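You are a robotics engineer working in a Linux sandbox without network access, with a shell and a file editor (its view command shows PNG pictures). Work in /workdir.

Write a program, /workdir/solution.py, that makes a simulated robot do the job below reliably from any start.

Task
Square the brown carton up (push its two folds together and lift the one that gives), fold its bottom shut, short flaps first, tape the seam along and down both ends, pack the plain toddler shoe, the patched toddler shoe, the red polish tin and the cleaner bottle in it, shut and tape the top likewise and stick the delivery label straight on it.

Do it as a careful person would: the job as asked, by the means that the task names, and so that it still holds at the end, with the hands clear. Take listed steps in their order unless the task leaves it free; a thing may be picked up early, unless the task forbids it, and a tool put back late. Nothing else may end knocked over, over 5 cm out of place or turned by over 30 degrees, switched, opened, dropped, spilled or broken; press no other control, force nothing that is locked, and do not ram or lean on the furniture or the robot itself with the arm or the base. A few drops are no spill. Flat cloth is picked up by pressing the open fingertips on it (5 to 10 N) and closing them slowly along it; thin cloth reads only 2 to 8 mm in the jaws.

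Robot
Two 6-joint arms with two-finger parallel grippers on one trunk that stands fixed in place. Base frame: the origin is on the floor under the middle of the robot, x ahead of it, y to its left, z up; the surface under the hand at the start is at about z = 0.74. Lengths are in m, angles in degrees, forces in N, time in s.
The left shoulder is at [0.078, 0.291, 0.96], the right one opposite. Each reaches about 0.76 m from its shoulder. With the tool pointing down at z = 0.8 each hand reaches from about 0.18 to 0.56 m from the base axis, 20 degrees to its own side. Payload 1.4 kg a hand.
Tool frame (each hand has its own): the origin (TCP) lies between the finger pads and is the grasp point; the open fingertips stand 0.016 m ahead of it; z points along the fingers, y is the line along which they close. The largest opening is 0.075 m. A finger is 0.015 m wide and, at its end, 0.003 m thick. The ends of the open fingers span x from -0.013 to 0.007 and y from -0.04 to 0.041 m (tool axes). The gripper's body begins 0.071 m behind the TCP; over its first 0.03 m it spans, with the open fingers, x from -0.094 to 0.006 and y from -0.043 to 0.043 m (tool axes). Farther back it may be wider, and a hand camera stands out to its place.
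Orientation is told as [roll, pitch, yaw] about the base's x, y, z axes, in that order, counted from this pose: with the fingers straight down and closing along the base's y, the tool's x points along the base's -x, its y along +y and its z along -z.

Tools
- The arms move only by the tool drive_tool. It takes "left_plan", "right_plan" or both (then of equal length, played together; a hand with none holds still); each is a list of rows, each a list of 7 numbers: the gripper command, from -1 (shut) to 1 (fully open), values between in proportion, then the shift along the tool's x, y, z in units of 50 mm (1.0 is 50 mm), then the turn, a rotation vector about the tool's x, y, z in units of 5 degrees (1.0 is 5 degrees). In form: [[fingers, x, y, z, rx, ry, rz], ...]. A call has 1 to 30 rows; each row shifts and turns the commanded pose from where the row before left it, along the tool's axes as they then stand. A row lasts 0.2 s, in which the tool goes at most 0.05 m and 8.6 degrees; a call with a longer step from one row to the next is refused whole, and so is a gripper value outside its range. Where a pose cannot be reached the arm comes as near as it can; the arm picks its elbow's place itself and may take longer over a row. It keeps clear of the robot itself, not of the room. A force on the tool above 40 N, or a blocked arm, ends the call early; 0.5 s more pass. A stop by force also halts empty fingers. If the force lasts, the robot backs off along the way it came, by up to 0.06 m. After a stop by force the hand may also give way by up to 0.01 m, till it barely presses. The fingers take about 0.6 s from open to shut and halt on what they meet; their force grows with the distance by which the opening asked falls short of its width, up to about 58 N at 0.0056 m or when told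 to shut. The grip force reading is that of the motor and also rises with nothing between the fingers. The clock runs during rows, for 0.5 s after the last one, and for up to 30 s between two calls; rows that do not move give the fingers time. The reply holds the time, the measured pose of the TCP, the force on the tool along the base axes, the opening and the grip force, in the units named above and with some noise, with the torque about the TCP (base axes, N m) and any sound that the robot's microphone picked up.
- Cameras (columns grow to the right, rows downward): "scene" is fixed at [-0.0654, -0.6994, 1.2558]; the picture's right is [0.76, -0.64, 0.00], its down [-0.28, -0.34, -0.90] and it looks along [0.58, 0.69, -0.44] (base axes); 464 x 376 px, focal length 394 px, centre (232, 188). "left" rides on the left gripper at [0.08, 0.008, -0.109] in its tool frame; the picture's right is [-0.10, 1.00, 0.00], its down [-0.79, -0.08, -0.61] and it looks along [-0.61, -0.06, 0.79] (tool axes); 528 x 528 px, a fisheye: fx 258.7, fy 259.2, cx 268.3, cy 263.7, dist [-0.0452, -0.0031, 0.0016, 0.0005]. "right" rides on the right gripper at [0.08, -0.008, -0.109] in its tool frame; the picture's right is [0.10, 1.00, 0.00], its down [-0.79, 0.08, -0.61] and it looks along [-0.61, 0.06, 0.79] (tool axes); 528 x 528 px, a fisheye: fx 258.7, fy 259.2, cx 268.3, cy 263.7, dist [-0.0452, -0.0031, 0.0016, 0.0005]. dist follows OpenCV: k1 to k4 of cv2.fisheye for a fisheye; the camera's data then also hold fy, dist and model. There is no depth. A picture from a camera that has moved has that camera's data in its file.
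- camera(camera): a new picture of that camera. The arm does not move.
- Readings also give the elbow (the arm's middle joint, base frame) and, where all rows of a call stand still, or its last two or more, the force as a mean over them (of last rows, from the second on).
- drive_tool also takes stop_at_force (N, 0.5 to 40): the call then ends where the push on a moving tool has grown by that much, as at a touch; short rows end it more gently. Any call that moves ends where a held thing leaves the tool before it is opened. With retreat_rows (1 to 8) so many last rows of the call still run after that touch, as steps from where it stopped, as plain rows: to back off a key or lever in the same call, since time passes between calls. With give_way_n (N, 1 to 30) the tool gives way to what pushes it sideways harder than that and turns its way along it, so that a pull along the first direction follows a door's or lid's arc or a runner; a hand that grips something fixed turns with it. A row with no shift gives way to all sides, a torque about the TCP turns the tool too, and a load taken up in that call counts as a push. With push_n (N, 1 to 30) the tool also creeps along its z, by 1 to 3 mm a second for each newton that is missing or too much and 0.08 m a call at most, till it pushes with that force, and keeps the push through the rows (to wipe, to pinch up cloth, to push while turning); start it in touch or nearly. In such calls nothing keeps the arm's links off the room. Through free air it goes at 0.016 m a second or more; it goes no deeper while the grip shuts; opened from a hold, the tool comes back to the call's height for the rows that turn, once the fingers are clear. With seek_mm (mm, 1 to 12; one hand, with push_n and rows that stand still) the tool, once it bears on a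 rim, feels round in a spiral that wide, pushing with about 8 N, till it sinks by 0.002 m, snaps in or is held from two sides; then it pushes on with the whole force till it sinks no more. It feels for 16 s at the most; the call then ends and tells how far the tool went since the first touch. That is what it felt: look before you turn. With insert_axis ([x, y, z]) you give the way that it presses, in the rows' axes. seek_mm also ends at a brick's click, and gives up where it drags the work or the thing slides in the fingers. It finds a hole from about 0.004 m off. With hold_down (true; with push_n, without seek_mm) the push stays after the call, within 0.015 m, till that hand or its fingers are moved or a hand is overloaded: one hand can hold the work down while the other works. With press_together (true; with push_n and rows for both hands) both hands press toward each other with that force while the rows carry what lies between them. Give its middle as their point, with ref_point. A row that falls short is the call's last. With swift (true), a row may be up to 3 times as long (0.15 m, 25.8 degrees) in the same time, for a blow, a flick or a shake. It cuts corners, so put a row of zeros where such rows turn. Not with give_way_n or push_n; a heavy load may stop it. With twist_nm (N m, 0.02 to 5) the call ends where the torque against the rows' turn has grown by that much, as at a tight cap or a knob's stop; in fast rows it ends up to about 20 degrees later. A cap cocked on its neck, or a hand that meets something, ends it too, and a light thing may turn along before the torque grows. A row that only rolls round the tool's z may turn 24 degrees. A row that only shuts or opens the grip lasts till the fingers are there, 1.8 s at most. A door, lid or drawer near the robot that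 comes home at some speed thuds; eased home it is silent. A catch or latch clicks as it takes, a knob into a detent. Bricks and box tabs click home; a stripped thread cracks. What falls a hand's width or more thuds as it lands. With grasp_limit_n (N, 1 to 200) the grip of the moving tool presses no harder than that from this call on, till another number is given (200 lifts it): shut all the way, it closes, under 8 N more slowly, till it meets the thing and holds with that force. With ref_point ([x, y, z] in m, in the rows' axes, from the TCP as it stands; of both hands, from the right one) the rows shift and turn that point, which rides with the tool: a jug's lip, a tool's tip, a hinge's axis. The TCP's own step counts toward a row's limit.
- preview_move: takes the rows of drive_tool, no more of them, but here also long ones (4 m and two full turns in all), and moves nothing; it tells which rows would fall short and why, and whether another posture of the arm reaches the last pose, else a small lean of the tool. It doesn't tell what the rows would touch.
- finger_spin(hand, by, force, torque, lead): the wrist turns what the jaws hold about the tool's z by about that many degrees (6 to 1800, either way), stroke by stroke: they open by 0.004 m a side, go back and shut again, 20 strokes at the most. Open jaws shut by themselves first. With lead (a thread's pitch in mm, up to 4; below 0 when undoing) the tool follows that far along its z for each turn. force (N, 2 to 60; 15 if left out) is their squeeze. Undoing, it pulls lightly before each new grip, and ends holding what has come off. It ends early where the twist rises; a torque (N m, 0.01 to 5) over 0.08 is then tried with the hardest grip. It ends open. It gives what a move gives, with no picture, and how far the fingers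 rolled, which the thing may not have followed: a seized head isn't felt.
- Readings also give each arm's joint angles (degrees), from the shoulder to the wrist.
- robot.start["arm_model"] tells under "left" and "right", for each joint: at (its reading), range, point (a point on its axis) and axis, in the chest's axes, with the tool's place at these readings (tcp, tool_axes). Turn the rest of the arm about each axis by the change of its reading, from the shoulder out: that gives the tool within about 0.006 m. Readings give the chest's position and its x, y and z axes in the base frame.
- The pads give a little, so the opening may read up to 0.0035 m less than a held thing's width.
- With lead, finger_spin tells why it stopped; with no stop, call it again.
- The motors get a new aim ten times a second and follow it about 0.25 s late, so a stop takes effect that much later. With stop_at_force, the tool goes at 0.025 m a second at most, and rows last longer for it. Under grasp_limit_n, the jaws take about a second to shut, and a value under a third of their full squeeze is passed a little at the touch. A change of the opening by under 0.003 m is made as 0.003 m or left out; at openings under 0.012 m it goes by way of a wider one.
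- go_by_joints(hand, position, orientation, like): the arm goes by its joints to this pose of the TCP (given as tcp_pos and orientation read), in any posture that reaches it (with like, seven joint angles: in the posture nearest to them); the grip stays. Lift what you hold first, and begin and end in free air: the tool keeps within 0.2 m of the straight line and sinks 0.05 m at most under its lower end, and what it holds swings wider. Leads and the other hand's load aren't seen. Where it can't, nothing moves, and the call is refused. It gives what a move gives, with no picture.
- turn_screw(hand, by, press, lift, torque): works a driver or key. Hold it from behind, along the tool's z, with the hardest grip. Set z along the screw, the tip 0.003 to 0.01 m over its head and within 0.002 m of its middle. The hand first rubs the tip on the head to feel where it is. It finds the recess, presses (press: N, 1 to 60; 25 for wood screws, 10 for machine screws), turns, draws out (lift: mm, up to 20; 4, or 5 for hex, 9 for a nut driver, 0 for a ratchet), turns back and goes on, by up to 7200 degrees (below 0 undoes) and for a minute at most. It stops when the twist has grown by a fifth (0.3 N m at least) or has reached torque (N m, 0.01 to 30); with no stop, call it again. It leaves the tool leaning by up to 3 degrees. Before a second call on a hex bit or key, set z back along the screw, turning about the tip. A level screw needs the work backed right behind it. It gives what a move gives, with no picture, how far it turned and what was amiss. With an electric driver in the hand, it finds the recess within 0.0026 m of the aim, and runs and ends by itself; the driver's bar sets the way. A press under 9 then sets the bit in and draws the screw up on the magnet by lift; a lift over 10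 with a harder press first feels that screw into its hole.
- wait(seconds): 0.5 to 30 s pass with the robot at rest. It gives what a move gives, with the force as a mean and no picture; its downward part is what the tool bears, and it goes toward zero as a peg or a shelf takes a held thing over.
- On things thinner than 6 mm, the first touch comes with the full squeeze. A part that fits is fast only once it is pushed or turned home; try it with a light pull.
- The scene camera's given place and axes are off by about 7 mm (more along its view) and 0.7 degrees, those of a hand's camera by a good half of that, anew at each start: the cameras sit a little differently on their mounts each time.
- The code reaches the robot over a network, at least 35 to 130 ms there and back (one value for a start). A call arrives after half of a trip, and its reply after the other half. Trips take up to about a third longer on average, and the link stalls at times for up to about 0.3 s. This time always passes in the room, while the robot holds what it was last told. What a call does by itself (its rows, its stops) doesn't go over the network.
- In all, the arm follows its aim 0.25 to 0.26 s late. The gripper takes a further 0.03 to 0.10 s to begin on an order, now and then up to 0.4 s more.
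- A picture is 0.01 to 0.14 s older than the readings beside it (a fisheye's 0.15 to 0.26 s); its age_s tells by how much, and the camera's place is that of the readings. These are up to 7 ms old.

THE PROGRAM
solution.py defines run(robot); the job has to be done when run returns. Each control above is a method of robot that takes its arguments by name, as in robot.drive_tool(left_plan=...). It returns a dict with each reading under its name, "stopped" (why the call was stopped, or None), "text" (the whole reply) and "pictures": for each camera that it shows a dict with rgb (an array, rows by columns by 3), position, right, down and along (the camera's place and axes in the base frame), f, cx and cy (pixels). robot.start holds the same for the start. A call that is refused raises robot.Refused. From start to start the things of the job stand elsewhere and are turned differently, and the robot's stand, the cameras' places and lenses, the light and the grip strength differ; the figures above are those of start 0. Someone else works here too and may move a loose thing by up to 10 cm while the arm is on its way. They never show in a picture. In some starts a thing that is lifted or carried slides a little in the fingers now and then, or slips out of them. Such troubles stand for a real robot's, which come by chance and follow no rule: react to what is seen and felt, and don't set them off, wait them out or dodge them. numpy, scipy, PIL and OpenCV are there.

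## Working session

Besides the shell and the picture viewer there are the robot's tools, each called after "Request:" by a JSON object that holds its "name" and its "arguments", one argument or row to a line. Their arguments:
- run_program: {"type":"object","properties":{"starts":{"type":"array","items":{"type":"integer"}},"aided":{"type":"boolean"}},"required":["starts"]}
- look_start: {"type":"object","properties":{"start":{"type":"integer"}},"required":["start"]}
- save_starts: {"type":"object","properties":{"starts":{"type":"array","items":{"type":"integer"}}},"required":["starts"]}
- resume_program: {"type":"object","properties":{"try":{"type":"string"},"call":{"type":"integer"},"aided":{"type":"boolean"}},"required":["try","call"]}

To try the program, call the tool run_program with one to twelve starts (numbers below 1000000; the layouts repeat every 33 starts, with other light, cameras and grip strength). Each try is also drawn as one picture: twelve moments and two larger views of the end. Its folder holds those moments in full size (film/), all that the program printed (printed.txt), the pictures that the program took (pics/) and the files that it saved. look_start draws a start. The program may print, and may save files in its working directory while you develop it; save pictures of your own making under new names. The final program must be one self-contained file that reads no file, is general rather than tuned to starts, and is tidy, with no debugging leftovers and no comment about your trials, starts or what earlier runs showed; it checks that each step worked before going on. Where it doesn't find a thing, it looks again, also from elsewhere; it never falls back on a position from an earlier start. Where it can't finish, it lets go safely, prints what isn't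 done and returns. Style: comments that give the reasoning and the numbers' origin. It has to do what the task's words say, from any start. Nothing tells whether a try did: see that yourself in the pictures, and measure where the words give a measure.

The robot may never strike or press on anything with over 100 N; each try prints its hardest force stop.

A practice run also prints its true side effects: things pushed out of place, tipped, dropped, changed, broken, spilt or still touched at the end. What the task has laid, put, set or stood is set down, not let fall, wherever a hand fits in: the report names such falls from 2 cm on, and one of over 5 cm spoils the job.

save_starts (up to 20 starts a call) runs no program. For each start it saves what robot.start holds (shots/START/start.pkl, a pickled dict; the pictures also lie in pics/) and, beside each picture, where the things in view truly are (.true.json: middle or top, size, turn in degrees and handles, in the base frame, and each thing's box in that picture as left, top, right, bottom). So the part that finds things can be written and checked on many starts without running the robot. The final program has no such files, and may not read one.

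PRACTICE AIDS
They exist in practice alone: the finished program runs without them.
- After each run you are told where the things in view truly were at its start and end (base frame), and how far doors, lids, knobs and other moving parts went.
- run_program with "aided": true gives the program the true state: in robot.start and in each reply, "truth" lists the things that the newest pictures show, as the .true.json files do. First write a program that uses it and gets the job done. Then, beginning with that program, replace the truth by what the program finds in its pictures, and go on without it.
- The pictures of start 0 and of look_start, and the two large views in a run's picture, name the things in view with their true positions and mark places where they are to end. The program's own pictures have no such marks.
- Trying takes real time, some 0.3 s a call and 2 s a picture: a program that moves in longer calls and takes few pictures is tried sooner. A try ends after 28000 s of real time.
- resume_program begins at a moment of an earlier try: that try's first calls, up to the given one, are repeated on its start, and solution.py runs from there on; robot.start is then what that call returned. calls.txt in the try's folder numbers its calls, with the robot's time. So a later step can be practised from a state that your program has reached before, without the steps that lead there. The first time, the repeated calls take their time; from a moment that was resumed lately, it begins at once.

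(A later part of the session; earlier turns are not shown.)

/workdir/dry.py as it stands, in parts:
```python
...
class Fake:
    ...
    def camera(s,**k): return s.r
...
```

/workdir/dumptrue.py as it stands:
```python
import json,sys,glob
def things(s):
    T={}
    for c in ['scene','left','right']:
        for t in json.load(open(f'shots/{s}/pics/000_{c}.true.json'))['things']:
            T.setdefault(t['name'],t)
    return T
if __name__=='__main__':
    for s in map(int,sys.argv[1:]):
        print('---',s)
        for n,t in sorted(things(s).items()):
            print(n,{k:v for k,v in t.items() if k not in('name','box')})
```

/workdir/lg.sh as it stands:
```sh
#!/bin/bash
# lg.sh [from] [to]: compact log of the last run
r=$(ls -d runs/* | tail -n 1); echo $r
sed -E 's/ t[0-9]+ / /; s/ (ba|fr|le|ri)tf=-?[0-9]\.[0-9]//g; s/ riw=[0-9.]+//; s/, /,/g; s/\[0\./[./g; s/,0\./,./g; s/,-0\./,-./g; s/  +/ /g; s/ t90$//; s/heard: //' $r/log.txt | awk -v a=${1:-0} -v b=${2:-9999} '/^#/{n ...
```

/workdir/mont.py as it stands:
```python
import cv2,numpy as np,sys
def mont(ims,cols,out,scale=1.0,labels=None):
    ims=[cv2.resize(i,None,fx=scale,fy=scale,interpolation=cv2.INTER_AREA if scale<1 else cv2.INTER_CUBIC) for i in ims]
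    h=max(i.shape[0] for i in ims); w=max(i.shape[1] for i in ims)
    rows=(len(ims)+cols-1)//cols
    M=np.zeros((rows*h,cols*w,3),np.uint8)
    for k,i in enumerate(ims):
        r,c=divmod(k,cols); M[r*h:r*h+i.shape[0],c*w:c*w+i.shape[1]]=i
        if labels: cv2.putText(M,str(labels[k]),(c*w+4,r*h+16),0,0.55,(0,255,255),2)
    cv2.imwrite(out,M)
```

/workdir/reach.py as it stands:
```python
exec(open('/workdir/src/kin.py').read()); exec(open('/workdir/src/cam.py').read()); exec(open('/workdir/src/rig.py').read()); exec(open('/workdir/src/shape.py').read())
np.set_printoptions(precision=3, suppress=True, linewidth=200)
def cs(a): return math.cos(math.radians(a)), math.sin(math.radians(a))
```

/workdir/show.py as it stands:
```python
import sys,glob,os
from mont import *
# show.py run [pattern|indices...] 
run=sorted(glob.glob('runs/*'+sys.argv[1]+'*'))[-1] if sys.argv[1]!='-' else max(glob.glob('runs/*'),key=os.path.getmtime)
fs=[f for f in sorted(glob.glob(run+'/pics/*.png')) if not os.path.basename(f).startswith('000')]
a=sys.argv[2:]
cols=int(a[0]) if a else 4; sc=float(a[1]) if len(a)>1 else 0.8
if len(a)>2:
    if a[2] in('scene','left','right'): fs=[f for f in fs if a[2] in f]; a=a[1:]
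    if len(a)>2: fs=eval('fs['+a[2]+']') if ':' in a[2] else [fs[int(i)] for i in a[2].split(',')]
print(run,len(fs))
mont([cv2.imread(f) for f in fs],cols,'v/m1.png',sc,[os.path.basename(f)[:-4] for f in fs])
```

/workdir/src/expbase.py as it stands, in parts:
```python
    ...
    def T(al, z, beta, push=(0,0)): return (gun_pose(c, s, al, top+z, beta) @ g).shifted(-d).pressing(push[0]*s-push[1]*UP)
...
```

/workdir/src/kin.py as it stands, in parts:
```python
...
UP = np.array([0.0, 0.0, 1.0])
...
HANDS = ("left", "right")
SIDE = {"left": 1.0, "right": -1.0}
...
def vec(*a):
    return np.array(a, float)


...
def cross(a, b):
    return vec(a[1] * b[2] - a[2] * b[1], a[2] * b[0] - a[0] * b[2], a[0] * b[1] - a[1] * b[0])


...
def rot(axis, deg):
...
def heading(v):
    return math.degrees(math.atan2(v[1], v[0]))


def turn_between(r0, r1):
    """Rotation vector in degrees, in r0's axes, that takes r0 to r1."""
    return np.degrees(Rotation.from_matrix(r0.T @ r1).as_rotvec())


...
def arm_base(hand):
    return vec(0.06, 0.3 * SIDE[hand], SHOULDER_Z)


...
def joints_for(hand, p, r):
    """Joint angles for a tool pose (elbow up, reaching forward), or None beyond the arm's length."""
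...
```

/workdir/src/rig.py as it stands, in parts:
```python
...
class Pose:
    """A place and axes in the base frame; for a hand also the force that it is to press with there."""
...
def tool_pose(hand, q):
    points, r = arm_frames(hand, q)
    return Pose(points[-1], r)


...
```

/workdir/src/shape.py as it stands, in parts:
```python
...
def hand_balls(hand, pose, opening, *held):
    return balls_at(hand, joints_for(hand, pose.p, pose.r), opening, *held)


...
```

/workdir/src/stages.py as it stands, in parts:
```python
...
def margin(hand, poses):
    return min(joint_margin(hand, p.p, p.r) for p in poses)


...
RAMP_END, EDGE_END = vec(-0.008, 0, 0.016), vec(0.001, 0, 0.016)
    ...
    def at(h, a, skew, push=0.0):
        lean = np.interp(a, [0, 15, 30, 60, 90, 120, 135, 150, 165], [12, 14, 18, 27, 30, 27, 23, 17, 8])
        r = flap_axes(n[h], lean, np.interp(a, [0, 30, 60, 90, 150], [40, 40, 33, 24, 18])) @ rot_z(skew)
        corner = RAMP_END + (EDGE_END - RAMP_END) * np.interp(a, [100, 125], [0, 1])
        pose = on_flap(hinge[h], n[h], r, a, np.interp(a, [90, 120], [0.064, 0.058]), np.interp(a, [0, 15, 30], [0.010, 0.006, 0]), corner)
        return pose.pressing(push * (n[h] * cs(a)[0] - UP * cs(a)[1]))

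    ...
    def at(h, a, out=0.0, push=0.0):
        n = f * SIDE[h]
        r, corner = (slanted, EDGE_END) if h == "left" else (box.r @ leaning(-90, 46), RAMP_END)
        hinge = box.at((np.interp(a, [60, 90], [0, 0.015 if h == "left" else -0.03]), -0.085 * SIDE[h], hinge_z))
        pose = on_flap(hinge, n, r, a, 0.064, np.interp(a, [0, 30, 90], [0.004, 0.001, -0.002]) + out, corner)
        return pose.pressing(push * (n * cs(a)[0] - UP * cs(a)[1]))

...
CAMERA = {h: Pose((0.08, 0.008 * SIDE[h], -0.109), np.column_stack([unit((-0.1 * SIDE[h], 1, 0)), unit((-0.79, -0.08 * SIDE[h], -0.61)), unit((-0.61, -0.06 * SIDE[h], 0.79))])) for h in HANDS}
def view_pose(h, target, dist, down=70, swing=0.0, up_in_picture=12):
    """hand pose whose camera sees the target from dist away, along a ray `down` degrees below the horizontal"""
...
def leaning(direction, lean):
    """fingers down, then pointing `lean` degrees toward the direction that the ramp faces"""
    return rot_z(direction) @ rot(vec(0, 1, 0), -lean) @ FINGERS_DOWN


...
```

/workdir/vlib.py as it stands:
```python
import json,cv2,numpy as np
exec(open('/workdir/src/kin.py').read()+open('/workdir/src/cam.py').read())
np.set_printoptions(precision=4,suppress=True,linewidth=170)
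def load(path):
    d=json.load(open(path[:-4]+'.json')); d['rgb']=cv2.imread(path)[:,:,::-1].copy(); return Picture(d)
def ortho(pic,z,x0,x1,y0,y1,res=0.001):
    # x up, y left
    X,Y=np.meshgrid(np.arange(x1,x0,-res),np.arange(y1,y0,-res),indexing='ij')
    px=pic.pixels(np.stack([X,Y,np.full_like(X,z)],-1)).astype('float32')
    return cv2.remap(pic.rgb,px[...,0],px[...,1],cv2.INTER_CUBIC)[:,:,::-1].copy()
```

```bash
cd /workdir && W=150 ./lg.sh | sed -E 's/ (babf|frbf|lebf|ribf|lew|letf|ritf|batf|frtf)=[0-9.]+//g' | awk '/^#/{n=substr($1,2)+0} n>446 || !/^#/ || /stop/'; rm -f v/m1.png; python3 show.py - 5 0.6
```

```text
runs/067_start0
#447 cam left C[.507,-.119,.797] y-49
[32,31,32,33] [34,51] 0.02993356248444908
#448 R[.387,-.19,.956] F[-1,-1,1] o0 e[0,1,1] 
#449 L[.385,-.158,.964] F[-3,4,2] o0 e[3,7,-4] 
#450 L[.382,-.162,.965] F[-2,5,0] o0 e[3,7,-5] 
#451 cam right C[.507,-.119,.797] y-49
#452 cam left C[.507,-.119,.797] y-49
 label [ 14. 35. 183.] -180 44
#453 L[.384,-.171,.93] F[0,0,2] o0 e[1,2,0] 
#454 cam right C[.507,-.119,.797] y-49
 label [ 1. 42. 157.] 179 30
#455 L[.383,-.17,.911] F[0,1,2] o0 e[2,2,1] 
#456 cam right C[.507,-.119,.797] y-49
 label [ 1. 42. 139.] 179 28
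#457 L[.381,-.168,.897] F[-1,3,2] o0 e[2,1,3] 
#458 cam right C[.507,-.119,.797] y-49
 label [ 1. 42. 132.] 179 20
#459 L[.38,-.168,.886] F[-1,1,-2] o0 e[1,1,0] 
#460 cam right C[.507,-.119,.797] y-49
 label [ 2. 44. 127.] 178 12
#461 R[.447,-.247,.905] F[-4,1,-1] o0 e[2,-1,1] 
#462 R[.441,-.239,.874] F[3,-6,10] o0 e[14,-8,4] 
#463 cam right C[.507,-.119,.797] y-49
 label [ 2. 44. 127.] 179 14
#464 L[.38,-.168,.886] F[-1,1,0] o16 e[1,1,0] 
#465 cam left C[.507,-.118,.797] y-49
 label [ 4. 44. 123.] 179 4
#466 L[.32,-.099,.909] F[2,-2,-2] o16 e[-1,0,-2] 
#467 cam left C[.507,-.117,.797] y-49
 label [ 5. 44. 116.] 179 4
#468 R[.381,-.166,.892] F[0,0,-2] o0 e[2,1,-2] 
#469 cam left C[.47,-.063,.797] y-55
 label [ 86. 36. 115.] 172 0
#470 R[.403,-.153,.892] F[4,0,-1] o0 e[2,0,-2] 
#471 R[.364,-.187,.893] F[-1,0,-2] o0 e[2,0,-1] 
#472 L[.363,.357,1.181] F[-1,-1,-3] o16 e[-4,1,0] 
#473 R[.442,-.166,.946] F[-7,-3,-3] o0 e[2,1,-1] 
#474 cam right C[.438,-.007,.797] y-63
 label [166. 22. 115.] 165 0
#475 R[.373,-.351,1.183] F[3,0,5] o0 e[1,-1,-1] 
OVER 1.6
runs/067_start0 15
```

View /workdir/v/m1.png

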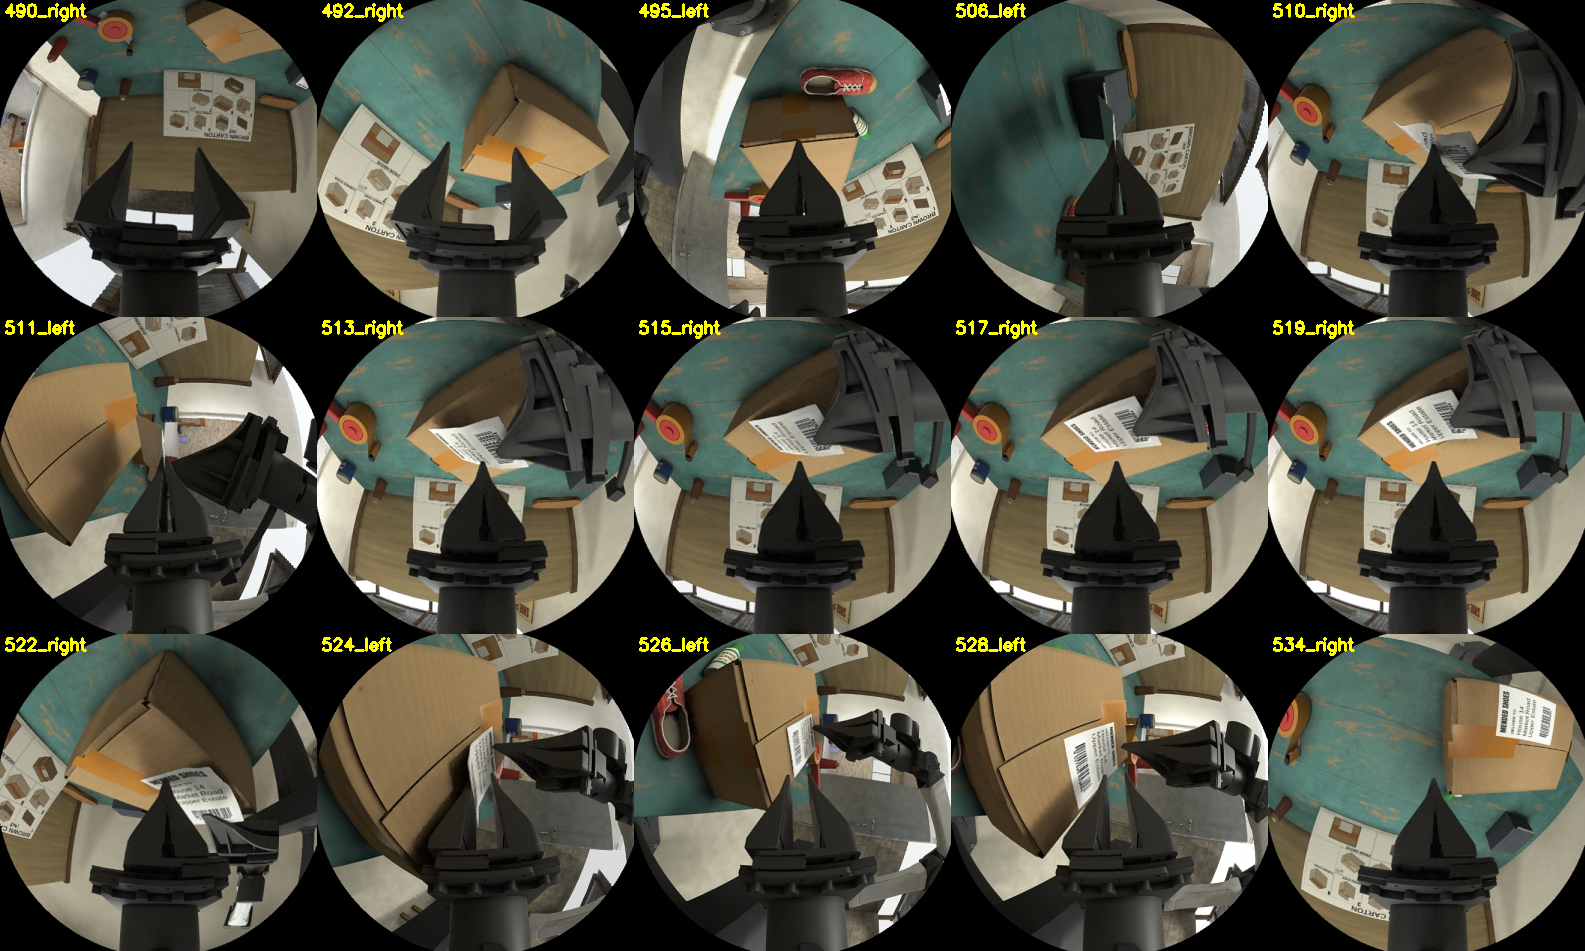

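```bash
cd /workdir
python3 - <<'E'
from mont import *
r='runs/067_start0/pics/'
ims=[cv2.resize(cv2.imread(r+f)[y:y+240,x:x+260],None,fx=2,fy=2,interpolation=cv2.INTER_CUBIC) for f,x,y in (('534_right.png',260,50),('528_left.png',60,60),('495_left.png',150,130),('492_right.png',230,100),('511_left.png',40,80),('526_left.png',80,50))]
mont(ims,3,'v/m1.png',1,['']*6)
E
```

```text
(no output)
```

View /workdir/v/m1.png

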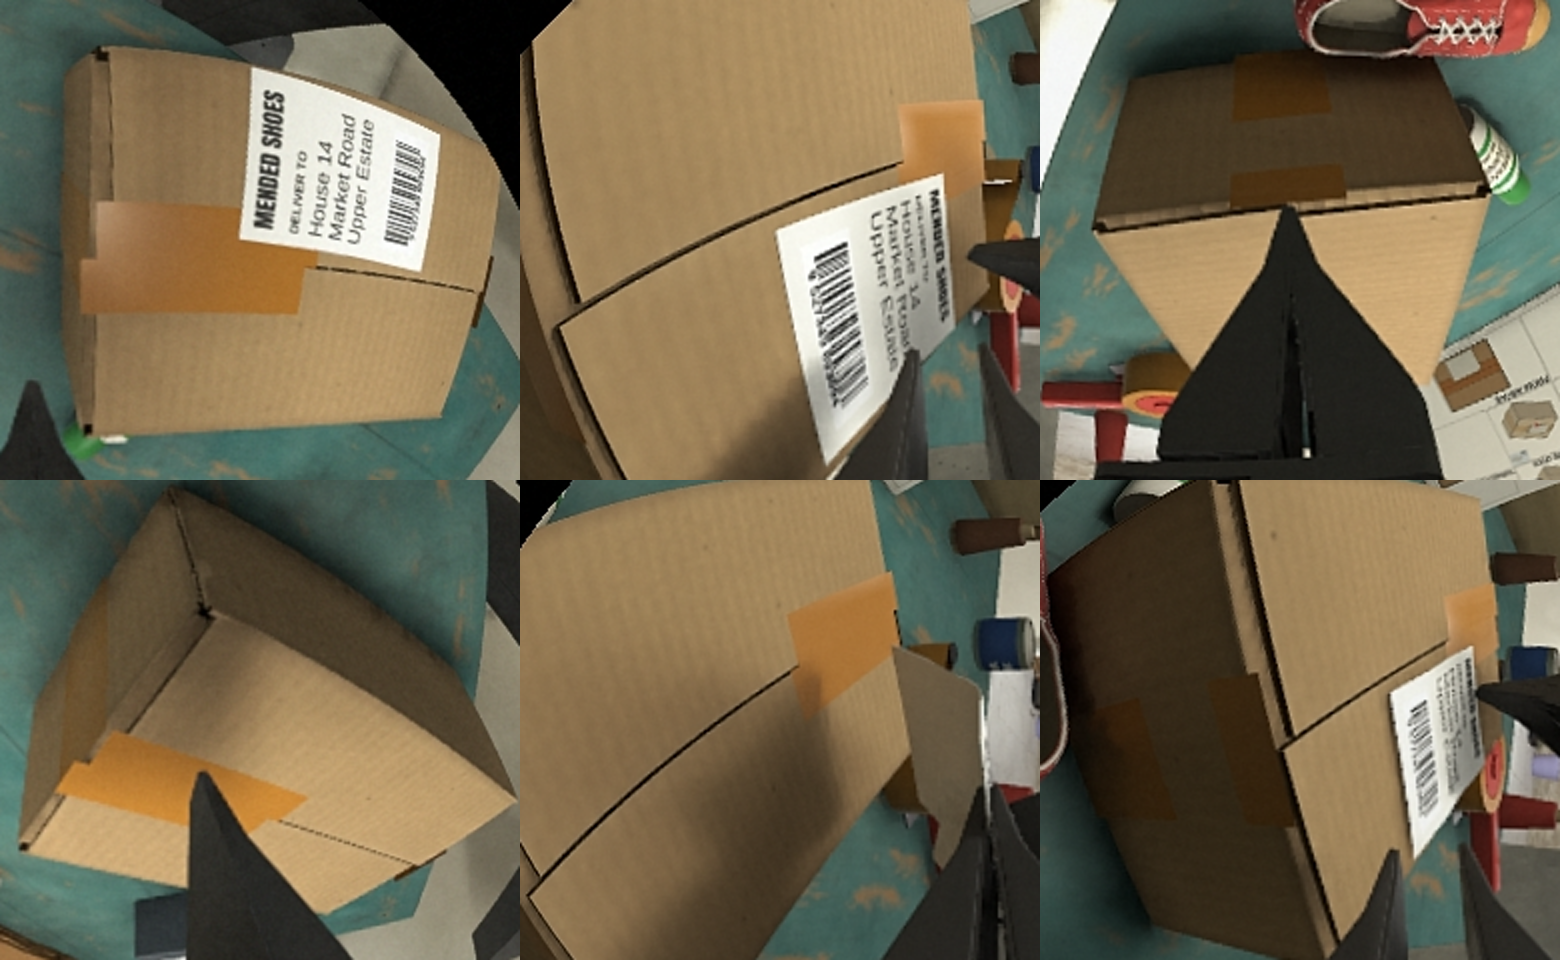

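```bash
cd /workdir
cat lay.py; cat ba2.py; rm -f v/m1.png; python3 lay.py; ls v
```

```text
import sys
from vlib import *
from dumptrue import things
res=0.004; x0,x1,y0,y1=0.05,0.85,-0.75,0.45
tiles=[]
for s in range(33):
    T=things(s); acc=None
    ims=[]
    for c in ['scene','left','right']:
        p=load(f'shots/{s}/pics/000_{c}.png'); o=ortho(p,0.74,x0,x1,y0,y1,res); ims.append(o)
    hs=[cv2.cvtColor(o,cv2.COLOR_BGR2HSV) for o in ims]
    teal=np.any([(h[...,0]>70)&(h[...,0]<105)&(h[...,1]>50) for h in hs],axis=0)
    teal=ndimage.binary_opening(teal,iterations=1)
    im=ims[0].copy()//3; im[teal]=(130,130,40)
    px=lambda p:(int((y1-p[1])/res),int((x1-p[0])/res))
    def rect(c,yaw,a,b,col):
        e=vec(*cs(yaw)); f=vec(-e[1],e[0]); c=np.array(c[:2]); cv2.polylines(im,[np.array([px(c+i*a/2*e+j*b/2*f) for i,j in((1,1),(1,-1),(-1,-1),(-1,1))])],True,col,1)
    for n,t in T.items():
        c=t.get('centre',t.get('top'))
        if n=='inside':
            e=vec(*cs(t['yaw'])); f=vec(-e[1],e[0]); rect(np.array(c[:2])+0.049*f+0.085*e,t['yaw'],.41,.281,(0,200,255))
        if 'shoe' in n: rect(c,t['yaw'],.055,.144,(0,0,255))
        if 'tin' in n: cv2.circle(im,px(c),7,(255,0,255),1)
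        if 'bottle' in n: cv2.circle(im,px(c),5,(0,255,0),1)
        if 'label' in n and 'feeder' not in n: rect(c,t['yaw'],.076,.114,(255,255,255))
    for x in (0.2,0.4,0.6): cv2.line(im,px((x,y0)),px((x,y0+0.04)),(255,255,255),1)
    rect((0.43,-0.15),125,.248,.178,(255,255,0))
    cv2.putText(im,str(s),(3,14),0,0.5,(0,255,255),1); tiles.append(im[:200,:300])
while len(tiles)%6: tiles.append(tiles[0]*0)
cv2.imwrite('v/m1.png',np.vstack([np.hstack(tiles[i:i+6]) for i in range(0,len(tiles),6)]))
from vlib import *
import pickle,sys,time
from scipy.optimize import least_squares
def chain(hand,q):
    s,y=SIDE[hand],vec(0,1,0)
    P,R=arm_frames(hand,q)
    r1=rot_z(-s*q[0]); ay=r1@y
    r4=r1@rot(y,q[1]+q[2]-90+q[3])
    ax=[-s*UP,ay,ay,ay,s*r4[:,2],-s*R[:,2]]
    pt=[arm_base(hand),P[0],P[1],P[2],P[3],P[3]]
    return P,R,ax,pt
def gtorque(hand,q):
    P,R,ax,pt=chain(hand,q)
    ms=[(1.2,(P[0]+P[1])/2,1),(1.0,(P[1]+P[2])/2,2),(0.45,(P[2]+P[3])/2,3),(0.35,P[3]+0.02*R[:,2],4),(0.55,P[3]+0.07*R[:,2],5)]
    t=np.zeros(6)
    for m,c,k in ms:
        for j in range(k+1): t[j]+=ax[j]@np.cross(c-pt[j],vec(0,0,-9.81*m))
    return t
for s in [0,8,11]:
    st,log=pickle.load(open(f'runs/006_start{s}/calib.pkl','rb'))
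    L=[(h,Picture(r['pictures'][h]),q) for h,r,q in log[:-1]]
    P,R=pickle.load(open(f'v/PR{s}.pkl','rb'))
    D=[];prev={}
    for k,(h,p,q) in enumerate(L):
        if h=='scene': continue
        qq=np.delete(q[h+'_joint angles'],2); Pt,Rt=arm_frames(h,qq)
        D.append((h,qq,Rt.T@(p.p-Pt[-1]),Rt.T@p.r,P[k],R[k],gtorque(h,qq),np.sign(qq-prev.get(h,qq)))); prev[h]=qq
    for name,terms in [('off',''),('off+comp','c'),('+back','cb'),('+dir','cd'),('+scale','cs'),('+all','cbds')]:
        def f(x):
            out=[]
            G=rot_z(x[2]); 
            for h,q,cp,cr,Pk,Rk,tq,dr in D:
                y=x[4:40] if h=='left' else x[40:76]
                dq=y[:6].copy()
                if 'c' in terms: dq+=y[12:18]*tq/vec(1,4,4,1,1,1)
                if 'b' in terms: dq+=y[18:24]*np.tanh(tq/0.05)
                if 'd' in terms: dq+=y[24:30]*dr
                if 's' in terms: dq+=y[30:36]*(q-vec(0,20,90,60,90,0))/60
                Pt,Rt=arm_frames(h,q+dq)
                pc=Pt[-1]+Rt@(cp+y[6:9]*0.01); rc=Rt@Rotation.from_rotvec(np.radians(y[9:12])).as_matrix()@cr
                o=vec(0.4,0,0.74); pk=o+G@(Pk-o)*(1+x[3]*0.01)+vec(x[0],x[1],0)*0.01
                out+=[*(pc-pk)*1000,*turn_between(rc,G@Rk)*5]
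            return np.concatenate([out,x*0.2])
        x=np.zeros(76);f0=f(x);J=np.array([(f(x+d*0.01)-f0)/0.01 for d in np.eye(76)]).T
        for it in range(6):
            r0=f(x); w=1/(1+(r0/3)**2) if it>1 else np.ones(len(r0)); x=x-np.linalg.solve(J.T@(J*w[:,None]),J.T@(w*r0))
        r=type('R',(),dict(x=x,fun=f(x))); e=r.fun[:-76].reshape(-1,6)
        print(s,name,'rms mm',1.48*np.median(abs(e[:,:3])).round(2),'deg',(1.48*np.median(abs(e[:,3:]))/5).round(3),'gauge',r.x[:4].round(2))
        if name in('+dir','+all'):
            for y in (r.x[4:40],r.x[40:]): print('    ',' | '.join(str(a.round(2)) for a in y.reshape(6,6) if a.any()))
M0.pkl
M11.pkl
M8.pkl
PR0.pkl
PR11.pkl
PR8.pkl
m1.png
m2.png
s0_left.png
s0_right.png
s0_scene.png
```

```bash
cd /workdir && cat ba0.py ba1.py | head -120; sed -n '/^def exp/,$p' runs/023_start0/solution.py; sed -n '/^def exp/,$p' runs/024_start0/solution.py;  sed -n '/^def exp/,$p' runs/025_start0/solution.py; sed -n '/^def exp/,$p' runs/026_start0/solution.py; sed -n '/^def exp/,$p' runs/046_start0/solution.py
```

```text
from vlib import *
import pickle,sys,time
from scipy.optimize import least_squares
from scipy.sparse import lil_matrix
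X0,X1,Y0,Y1,RES=0.15,0.95,-0.85,0.55,0.001
def feats(pic):
    o=ortho(pic,0.74,X0,X1,Y0,Y1,RES)[:,:,::-1].astype('float32')+1
    ch=(o[...,0]-o[...,1])/(o[...,0]+o[...,1])
    teal=((ch<-0.12)&(o[...,2]>o[...,0])&(o[...,1]>35)).astype('uint8')
    tab=cv2.morphologyEx(teal,cv2.MORPH_CLOSE,np.ones((25,25)))
    tab=cv2.erode(tab,np.ones((15,15)))
    g=np.clip((cv2.GaussianBlur(ch,(0,0),1.0)+0.4)*400,0,255).astype('uint8')
    sift=cv2.SIFT_create(contrastThreshold=0.012,edgeThreshold=20)
    kp=sift.detect(g,tab)
    seen=set();k2=[]
    for k in kp:
        if k.pt in seen or k.size>16: continue
        seen.add(k.pt);k.angle=0;k2.append(k)
    if len(k2)<3: return np.zeros((0,3)),None
    kp,de=sift.compute(g,k2)
    P=np.array([[X1-k.pt[1]*RES,Y1-k.pt[0]*RES,0.74] for k in kp])
    return P,de
def matches(pics):
    F=[feats(p) for p in pics]; M=[]
    print([len(f[0]) for f in F])
    for i in range(len(pics)):
        for j in range(i):
            if len(F[i][0])<8 or len(F[j][0])<8: continue
            a,b=F[i],F[j]
            d=np.sqrt(np.maximum((a[1]**2).sum(1)[:,None]+(b[1]**2).sum(1)[None]-2*a[1]@b[1].T,0))
            d[np.linalg.norm(a[0][:,None]-b[0][None],axis=2)>0.1]=1e4
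            k=d.argmin(1); s=np.sort(d,1); ok=(s[:,0]<0.8*s[:,1])&(s[:,0]<250)
            if ok.sum()<8: continue
            A,Bq=a[0][ok],b[0][k[ok]]
            H,inl=cv2.findHomography(A[:,:2],Bq[:,:2],cv2.RANSAC,0.002)
            if H is None or inl.sum()<8: continue
            inl=inl.ravel()>0
            idx=np.nonzero(inl)[0]
            if len(idx)>25: idx=np.random.default_rng(0).choice(idx,25,replace=False)
            for n in idx: M.append((i,j,*((A[n]-pics[i].p)@pics[i].r),*((Bq[n]-pics[j].p)@pics[j].r)))
    return np.array(M)
if __name__=='__main__':
  for s in [0,8,11]:
    st,log=pickle.load(open(f'runs/006_start{s}/calib.pkl','rb'))
    L=[(h,Picture(r['pictures'][h]),q) for h,r,q in log[:-1]]
    t=time.time();M=matches([l[1] for l in L]); print(len(M),np.bincount(M[:,:2].astype(int).ravel()),time.time()-t)
    pickle.dump(M,open(f'v/M{s}.pkl','wb'))
from vlib import *
import pickle,sys,time
from scipy.optimize import least_squares
from scipy.sparse import lil_matrix
def hit(P,R,d):
    w=np.einsum('nij,nj->ni',R,d); t=(0.74-P[:,2])/w[:,2]; return P+w*t[:,None]
def resid(P,R,M):
    i,j=M[:,0].astype(int),M[:,1].astype(int)
    a=hit(P[i],R[i],M[:,2:5]); b=hit(P[j],R[j],M[:,5:8])
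    # angular error, px
    def ang(x,k,d):
        u=np.einsum('nji,nj->ni',R[k],x-P[k]); u/=np.linalg.norm(u,axis=1)[:,None]
        return (u-d/np.linalg.norm(d,axis=1)[:,None])[:,:2]*259
    w=np.linalg.norm(M[:,2:5],axis=1)**2; v=np.linalg.norm(M[:,5:8],axis=1)**2
    m=(a*v[:,None]**2+b*w[:,None]**2)/(v**2+w**2)[:,None]
    return np.hstack([ang(m,i,M[:,2:5]),ang(m,j,M[:,5:8])])
if __name__=='__main__':
  for s in [0,8,11]:
    st,log=pickle.load(open(f'runs/006_start{s}/calib.pkl','rb'))
    L=[(h,Picture(r['pictures'][h]),q) for h,r,q in log[:-1]]
    M=pickle.load(open(f'v/M{s}.pkl','rb'))[::3]; n=len(L)
    P0=np.array([l[1].p for l in L]);R0=np.array([l[1].r for l in L])
    def pose(x):
        x=x.reshape(n,6); return P0+x[:,:3]*0.01,Rotation.from_rotvec(np.radians(x[:,3:])).as_matrix()@R0
    def f(x): return np.concatenate([resid(*pose(x),M).ravel(),x*0.1])
    S=lil_matrix((len(M)*4+6*n,6*n))
    for k,m in enumerate(M):
        for c in m[:2].astype(int): S[4*k:4*k+4,6*c:6*c+6]=1
    for k in range(6*n): S[len(M)*4+k,k]=1
    from scipy.optimize._numdiff import approx_derivative,group_columns
    S=S.tocsr(); g=group_columns(S); x=np.zeros(6*n)
    for it in range(10):
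        r=f(x); J=approx_derivative(f,x,method='2-point',sparsity=(S,g))
        w=1/(1+(r/(5 if it<3 else 0.7))**2); w[-6*n:]=1
        H=(J.T@J.multiply(w[:,None])).toarray(); x=x-np.linalg.solve(H,J.T@(w*r))
    r=resid(*pose(x),M); print(s,'median px',np.median(np.abs(r)))
    P,R=pose(x); pickle.dump((P,R),open(f'v/PR{s}.pkl','wb'))
    if s==8:
      for k,(h,p,q) in enumerate(L):
        if h=='scene': print(x[:6]);continue
        Rt=from_rpy(q[h+'_orientation']); pt=np.array(q[h+'_tcp_pos'])
        dR=R[k]@R0[k].T
        print(h[0],np.round(np.delete(q[h+'_joint angles'],2)),'tcp err',np.round((P[k]+dR@(pt-P0[k])-pt)*1000,1),'rot tool',np.round(Rt.T@x[6*k+3:6*k+6],2))
def exp(spy, rig):
    mid, e, f = carton_frame(spy)
    A, B, C = mid-0.12*e, mid+0.12*e, mid+0.29*e
    rig.fingers(left=0, right=0)
    rig.swing(left=poke(A-0.012*e+0.06*UP, e, 35), right=poke(C+0.02*e+0.06*UP, -e, 0))
    rig.move(speed=0.06, left=poke(A-0.012*e+0.012*UP, e, 35), right=poke(C+0.02*e+0.012*UP, -e, 0)); rig.settle("left", "right")
    touch(rig, "left", -UP, 0.025); zl = rig.pose("left").at(FINGERTIP)[2]-0.0017-0.74
    touch(rig, "right", -UP, 0.025); zr = rig.pose("right").at(FINGERTIP)[2]-0.74
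    rig.move(speed=0.02, left=[poke(A-0.012*e+(zl+0.002)*UP, e, 35), poke(A+0.0*e+(zl+0.002)*UP, e, 35), poke(A+0.0*e+(zl+0.0005)*UP, e, 35)], right=poke(C+0.02*e+(zr+0.004)*UP, -e, 0), rest=2)
    spy.camera(camera="scene")
    def R(th, N, extra=0):
        c = B + 0.17*(e*cs(th)[0]+UP*cs(th)[1]); d = unit(c-A); lean = math.degrees(math.asin(d[2]))
        z = -UP*cs(lean)[0] + e*cs(lean)[1]
        return poke(c + (0.008+extra)*d + z*min(0.012, 0.002+th*0.001) + zr*UP, -e, -lean).pressing(-N*d)
    for th, N in ((2, 0), (2, 5), (8, 5), (14, 5), (14, 8), (14, 11), (14, 14), (20, 14), (25, 10), (35, 7), (50, 6), (70, 5), (90, 5)):
        rig.move(speed=0.04, right=R(th, N), rest=2); log("   ", th, N, spy.now.get("brown carton",{}).get("tilt"))
    spy.camera(camera="scene")
    spy.wait(seconds=30)
    spy.camera(camera="scene")
    for th, N in ((80, 3), (60, 2), (40, 1), (20, 0), (10, 0)):
        rig.move(speed=0.06, right=R(th, N), rest=2)
    spy.camera(camera="scene")
def exp(spy, rig):
    mid = vec(0.475,-0.123,0.74); e = vec(*cs(-94),0)
    A, B, C = mid-0.12*e, mid+0.12*e, mid+0.29*e
    def R(th, N, extra=0):
        c = B + 0.17*(e*cs(th)[0]+UP*cs(th)[1]); d = unit(c-A); lean = math.degrees(math.asin(d[2]))*0.7
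        z = -UP*cs(lean)[0] + e*cs(lean)[1]
        return poke(c + (0.008+extra)*d + z*0.012, -e, -lean, 15).pressing(-N*d)
    for hold in (0, 30, 90):
        for th, N in ((70, 4), (80, 4), (90, 4)):
            rig.move(speed=0.06, right=R(th, N), rest=2)
        for k in range(hold//30): spy.wait(seconds=30)
        rig.move(speed=0.06, right=[R(th, N) for th, N in ((80, 3), (60, 2), (40, 1), (20, 0), (15, 0))]+[R(15,0,0.02)], rest=4)
        spy.wait(seconds=10); log("released after", hold)
        rig.move(speed=0.06, right=[R(30,0,0.02), R(40, 2), R(55, 3)])
def exp(spy, rig):
    mid = vec(0.475,-0.123,0.74); e = vec(*cs(-94),0)
    A, B, C = mid-0.12*e, mid+0.12*e, mid+0.29*e
    def R(th, N, extra=0):
        c = B + 0.17*(e*cs(th)[0]+UP*cs(th)[1]); d = unit(c-A); lean = math.degrees(math.asin(d[2]))*0.7
        z = -UP*cs(lean)[0] + e*cs(lean)[1]
        return poke(c + (0.008+extra)*d + z*0.012, -e, -lean, 15).pressing(-N*d)
    th_now = lambda: spy.truth["left wall"]["now"]
    for hold, top in ((0, 90), (60, 90), (0, 110)):
        rig.move(speed=0.06, right=R(top, 4), rest=2)
        for k in range(hold//30): spy.wait(seconds=30)
        for x in (0.01, 0.025, 0.05): rig.move(speed=0.03, right=R(top, 0, x), rest=2)
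        spy.wait(seconds=10); log("released after", hold, top)
        t = th_now()
        spy.verbose = False
        rig.move(speed=0.1, right=[R(a, 0, 0.05) for a in np.linspace(top, t, 5)]+[R(t, 0, 0)])
        spy.verbose = True
        rig.move(speed=0.05, right=[R(t, 6, -0.004)]+[R(a, 6, -0.004) for a in np.linspace(t, 80, 5)[1:]])
def exp(spy, rig):
    mid = vec(0.470,-0.125,0.74); e = vec(*cs(-96),0)
    def R(th, N, extra=0):
        A, B = mid-0.12*e, mid+0.12*e
        c = B + 0.17*(e*cs(th)[0]+UP*cs(th)[1]); d = unit(c-A); lean = math.degrees(math.asin(d[2]))*0.7
        z = -UP*cs(lean)[0] + e*cs(lean)[1]
        return poke(c + (0.008+extra)*d + z*0.012, -e, -lean, 18).pressing(-N*d)
    by = vec(-0.04,-0.07,0); mid = mid+by
    rig.move(speed=0.05, left=[rig.goal["left"].shifted(0.002*UP), rig.goal["left"].shifted(by+0.002*UP)], right=[rig.goal["right"], R(82, 3)], rest=2)
    rig.move(speed=0.04, right=R(95, 2), rest=2)
    spy.camera(camera="scene")
    rig.move(speed=0.08, left=[rig.goal["left"].shifted(-0.03*e+0.03*UP), rig.goal["left"].shifted(-0.12*e+0.16*UP)])
    for th in (105, 120, 135, 150):
        rig.move(speed=0.04, right=R(th, 1.5), rest=2)
    spy.camera(camera="scene")
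    rig.move(speed=0.05, right=[R(th, 0) for th in (140, 125, 110, 95)]+[R(90,0,0.01)], rest=2)
    rig.move(speed=0.03, right=R(90,0,0.04), rest=2)
    spy.camera(camera="scene")
def exp(spy, rig):
    box = Pose((0.432,-0.181,0.829), rot_z(-7))
    rig.move(right=rig.goal["right"].shifted(vec(0,-0.03,0.03)))
    stand_up(spy, rig, box, (0.385,-0.18), 18); spy.expect = (0.42,-0.165), 108
    carton_block(rig, level(*spy.expect), 0.283)
    for h in HANDS: rig.travel(h, parked(h))
    fold_short(spy, rig, true_box(spy), 0.193); rig.travel("left", parked("left"))
    shift_carton(spy, rig, true_box(spy), level((0.42,-0.17),127), 0.283); spy.expect = (0.42,-0.17), 127
    rig.fingers(right=0); fold_long(spy, rig, true_box(spy), 0.197)
    box = true_box(spy); G2 = take_gun(spy, rig)
    tape_seam(spy, rig, box, 0.199); lay_gun(spy, rig, G2); box = true_box(spy)
    rig.fingers(left=0.075); rig.travel("left", Pose(box.at((0.19,0,0.2)), box.r@tool_axes(vec(-0.9,0,-0.6), vec(1,0,0)))); spy.camera(camera="left")
```

View /workdir/v/m1.png

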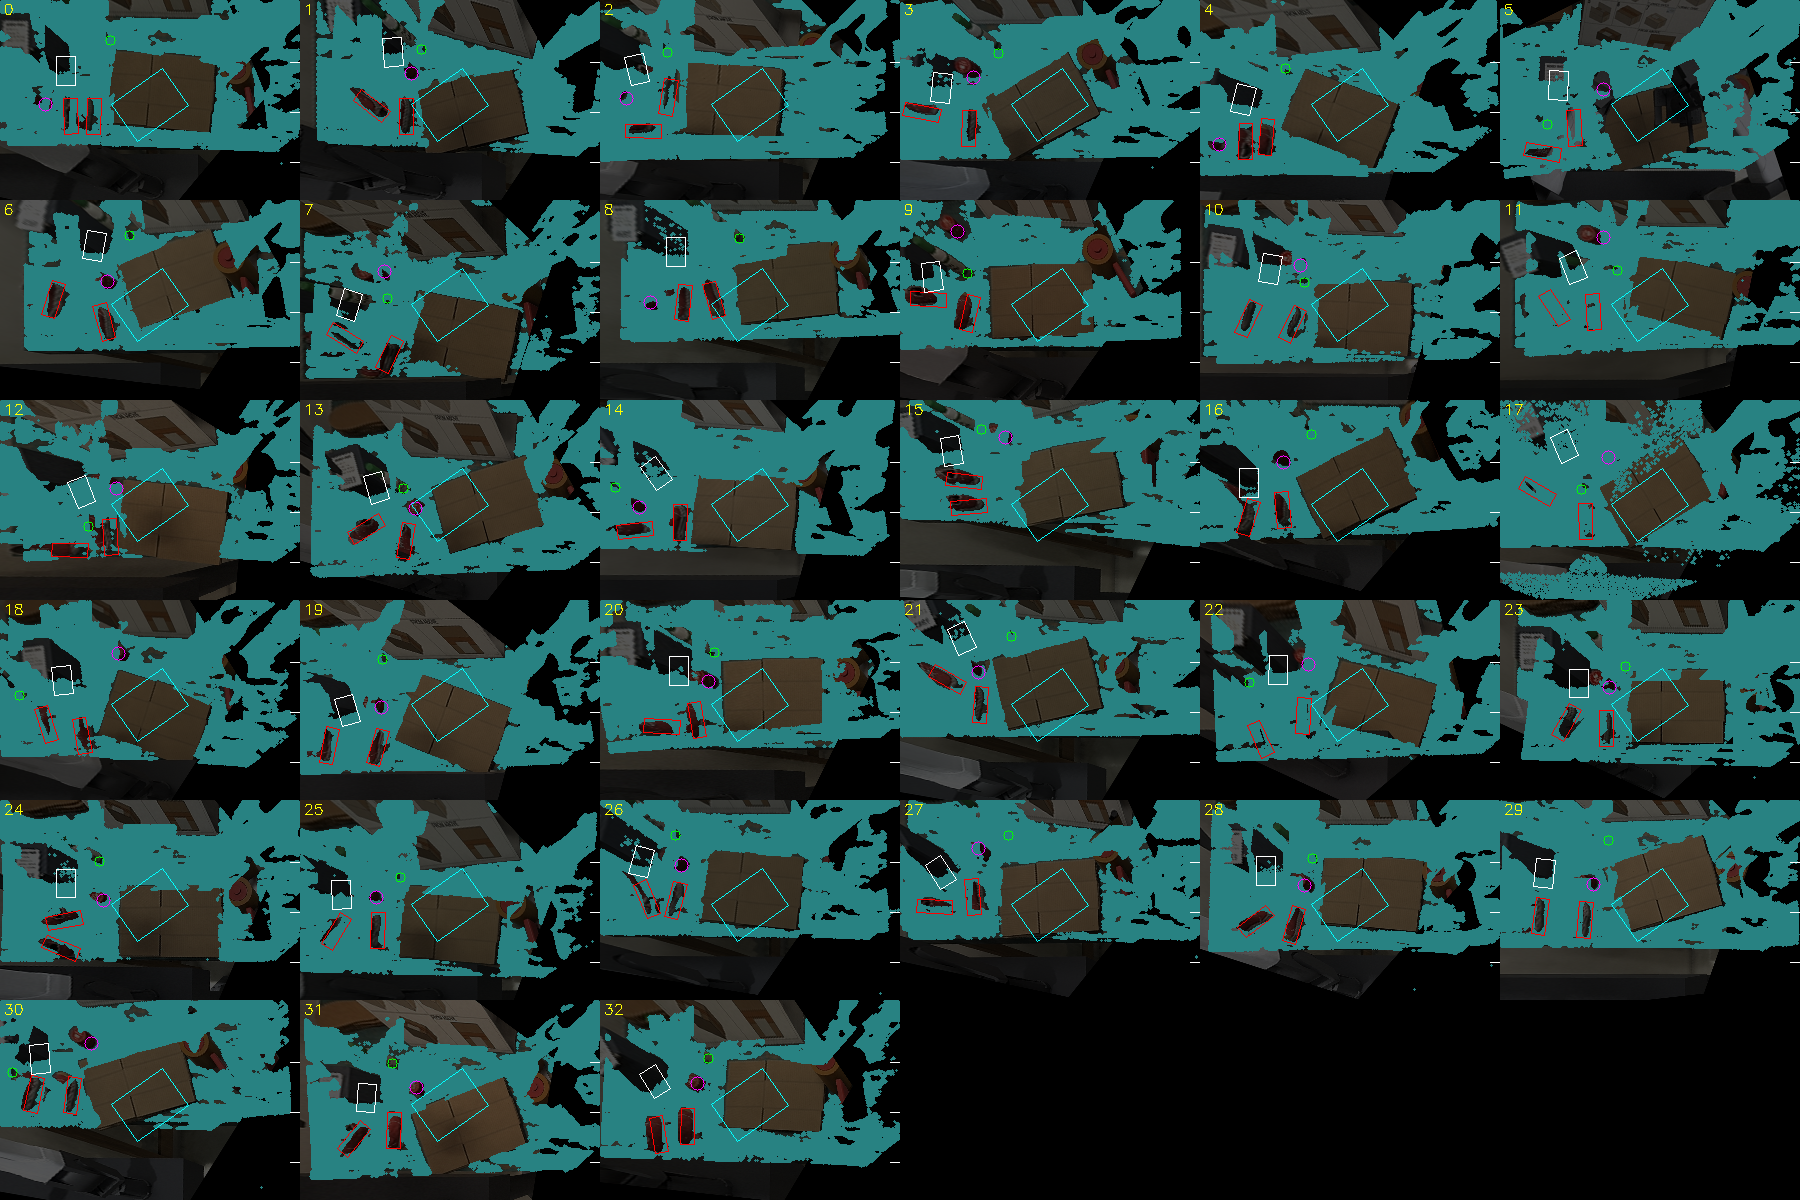

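```bash
cd /workdir
cat > o11.py <<'E'
exec(open('reach.py').read())
exec(open('src/expbase.py').read()); exec(open('src/stages.py').read())
import pickle
from dumptrue import things
P=[];
for s in range(33):
    st=pickle.load(open(f'shots/{s}/start.pkl','rb')); T=things(s)
    P.append([*st['left_tcp_pos'],*st['right_tcp_pos'],*st['chest position'],*st['arm_model']['left']['joints'][0]['point']] if 'joints' in st['arm_model']['left'] else [*st['left_tcp_pos'],*st['right_tcp_pos'],*st['chest position']])
    e=[np.linalg.norm(tool_pose(h,np.delete(st[h+'_joint angles'],2)).p-st[h+'_tcp_pos']) for h in HANDS]; P[-1]+= e+[T['red polish tin']['centre'][2] if 'red polish tin' in T else .752]
P=np.array(P); print(P.min(0),'\n',P.max(0))
def view(h,t,dist,down,swing,roll):
    p=view_pose(h,vec(*t,0.74),dist,down,swing,14); c=p.at(CAMERA[h].p); R=rot(vec(*t,0.74)-c,roll)
    return Pose(c+R@(p.p-c),R@p.r)
def camJ(h,q):
    def f(x):
        t=tool_pose(h,q+x[:6]); c=t@Pose(CAMERA[h].p+x[6:9]*1e-3,Rotation.from_rotvec(np.radians(x[9:12])).as_matrix()@CAMERA[h].r); return c
    c0=f(np.zeros(12)); J=np.zeros((6,27)); o=0 if h=='left' else 12
    for i in range(12):
        c=f(np.eye(12)[i]*0.01); J[:3,o+i]=(c.p-c0.p)*1e5; J[3:,o+i]=c0.r@turn_between(c0.r,c.r)*100
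    J[0,24]=J[1,25]=1; J[:3,26]=np.cross(UP,c0.p)*17.45; J[5,26]=1
    return J/vec(1,1,1,.2,.2,.2)[:,None]
prior=1/np.array([2]*6+[4]*3+[.5]*3+[2]*6+[4]*3+[.5]*3+[1e3]*3)**2
Wk=[]
for h in HANDS:
    for p in ((.4,-.1,.8),(.45,.3*SIDE[h],.78),(.42,-.15,.95)):
        for lean,d in ((20,0),(45,0),(25,50),(25,-50)):
            R=leaning(heading(vec(*p)-arm_base(h))+d,lean); q=joints_for(h,vec(*p),R)
            if q is None: continue
            J=np.zeros((3,27))
            for i in range(6): J[:,(0 if h=='left' else 12)+i]=(tool_pose(h,q+np.eye(6)[i]*.01).p-vec(*p))*1e5
            Wk.append(J)
Wk=np.vstack(Wk); Q=Wk.T@Wk/len(Wk)*3
TG={'left':[(.35,.25),(.55,.25),(.4,.1),(.6,.05),(.35,.1),(.5,.15),(.45,-.1),(.6,-.15)],'right':[(.4,-.55),(.6,-.55),(.45,-.4),(.6,-.35),(.35,-.5),(.5,-.5),(.45,-.15),(.6,-.05)]}
C={}
for h in HANDS:
    for t in TG[h]:
        C[h,t]=[]
        for dist in (.25,.32,.4):
            for down in (55,70,85):
                for swing in (-50,0,50):
                    for roll in (-45,0,45):
                        p=view(h,t,dist,down,swing,roll)
                        if margin(h,[p])<12: continue
                        b=hand_balls(h,p,.075)
                        if (b[:,2]-b[:,3]).min()<0.88 or (b[:,0]-b[:,3]).min()<0.05 or (b[:,0]+b[:,3]).max()>.68: continue
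                        J=camJ(h,joints_for(h,p.p,p.r)); C[h,t].append(((dist,down,swing,roll),J.T@J))
print({k:len(v) for k,v in C.items()})
rng=np.random.default_rng(0); sel={k:v[rng.integers(len(v))] for k,v in C.items()}
cost=lambda H: np.sqrt(np.trace(np.linalg.solve(H,Q)))
for it in range(4):
    for k in C:
        H=np.diag(prior)+sum(v[1] for j,v in sel.items() if j!=k); sel[k]=min(C[k],key=lambda c:cost(H+c[1]))
    print(cost(H+sel[k][1]))
for h in HANDS: print([(*k[1],*v[0]) for k,v in sel.items() if k[0]==h])
print(np.sqrt(np.diag(np.linalg.inv(H+sel[k][1]))))
E
python3 o11.py
```

```text
[ 0.222  0.046  1.001  0.258 -0.231  1.002 -0.    -0.     0.96   0.     0.     0.752] 
 [ 0.331  0.502  1.033  0.326 -0.03   1.027  0.     0.     0.96   0.001  0.001  0.752]
{('left', (0.35, 0.25)): 7, ('left', (0.55, 0.25)): 12, ('left', (0.4, 0.1)): 13, ('left', (0.6, 0.05)): 4, ('left', (0.35, 0.1)): 9, ('left', (0.5, 0.15)): 12, ('left', (0.45, -0.1)): 8, ('left', (0.6, -0.15)): 0, ('right', (0.4, -0.55)): 13, ('right', (0.6, -0.55)): 4, ('right', (0.45, -0.4)): 14, ('right', (0.6, -0.35)): 10, ('right', (0.35, -0.5)): 10, ('right', (0.5, -0.5)): 12, ('right', (0.45, -0.15)): 13, ('right', (0.6, -0.05)): 4}Traceback (most recent call last):
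  File "/workdir/o11.py", line 48, in <module>
    rng=np.random.default_rng(0); sel={k:v[rng.integers(len(v))] for k,v in C.items()}
                                           ~~~~~~~~~~~~^^^^^^^^
  File "numpy/random/_generator.pyx", line 677, in numpy.random._generator.Generator.integers
  File "numpy/random/_bounded_integers.pyx", line 1334, in numpy.random._bounded_integers._rand_int64
ValueError: high <= 0
```

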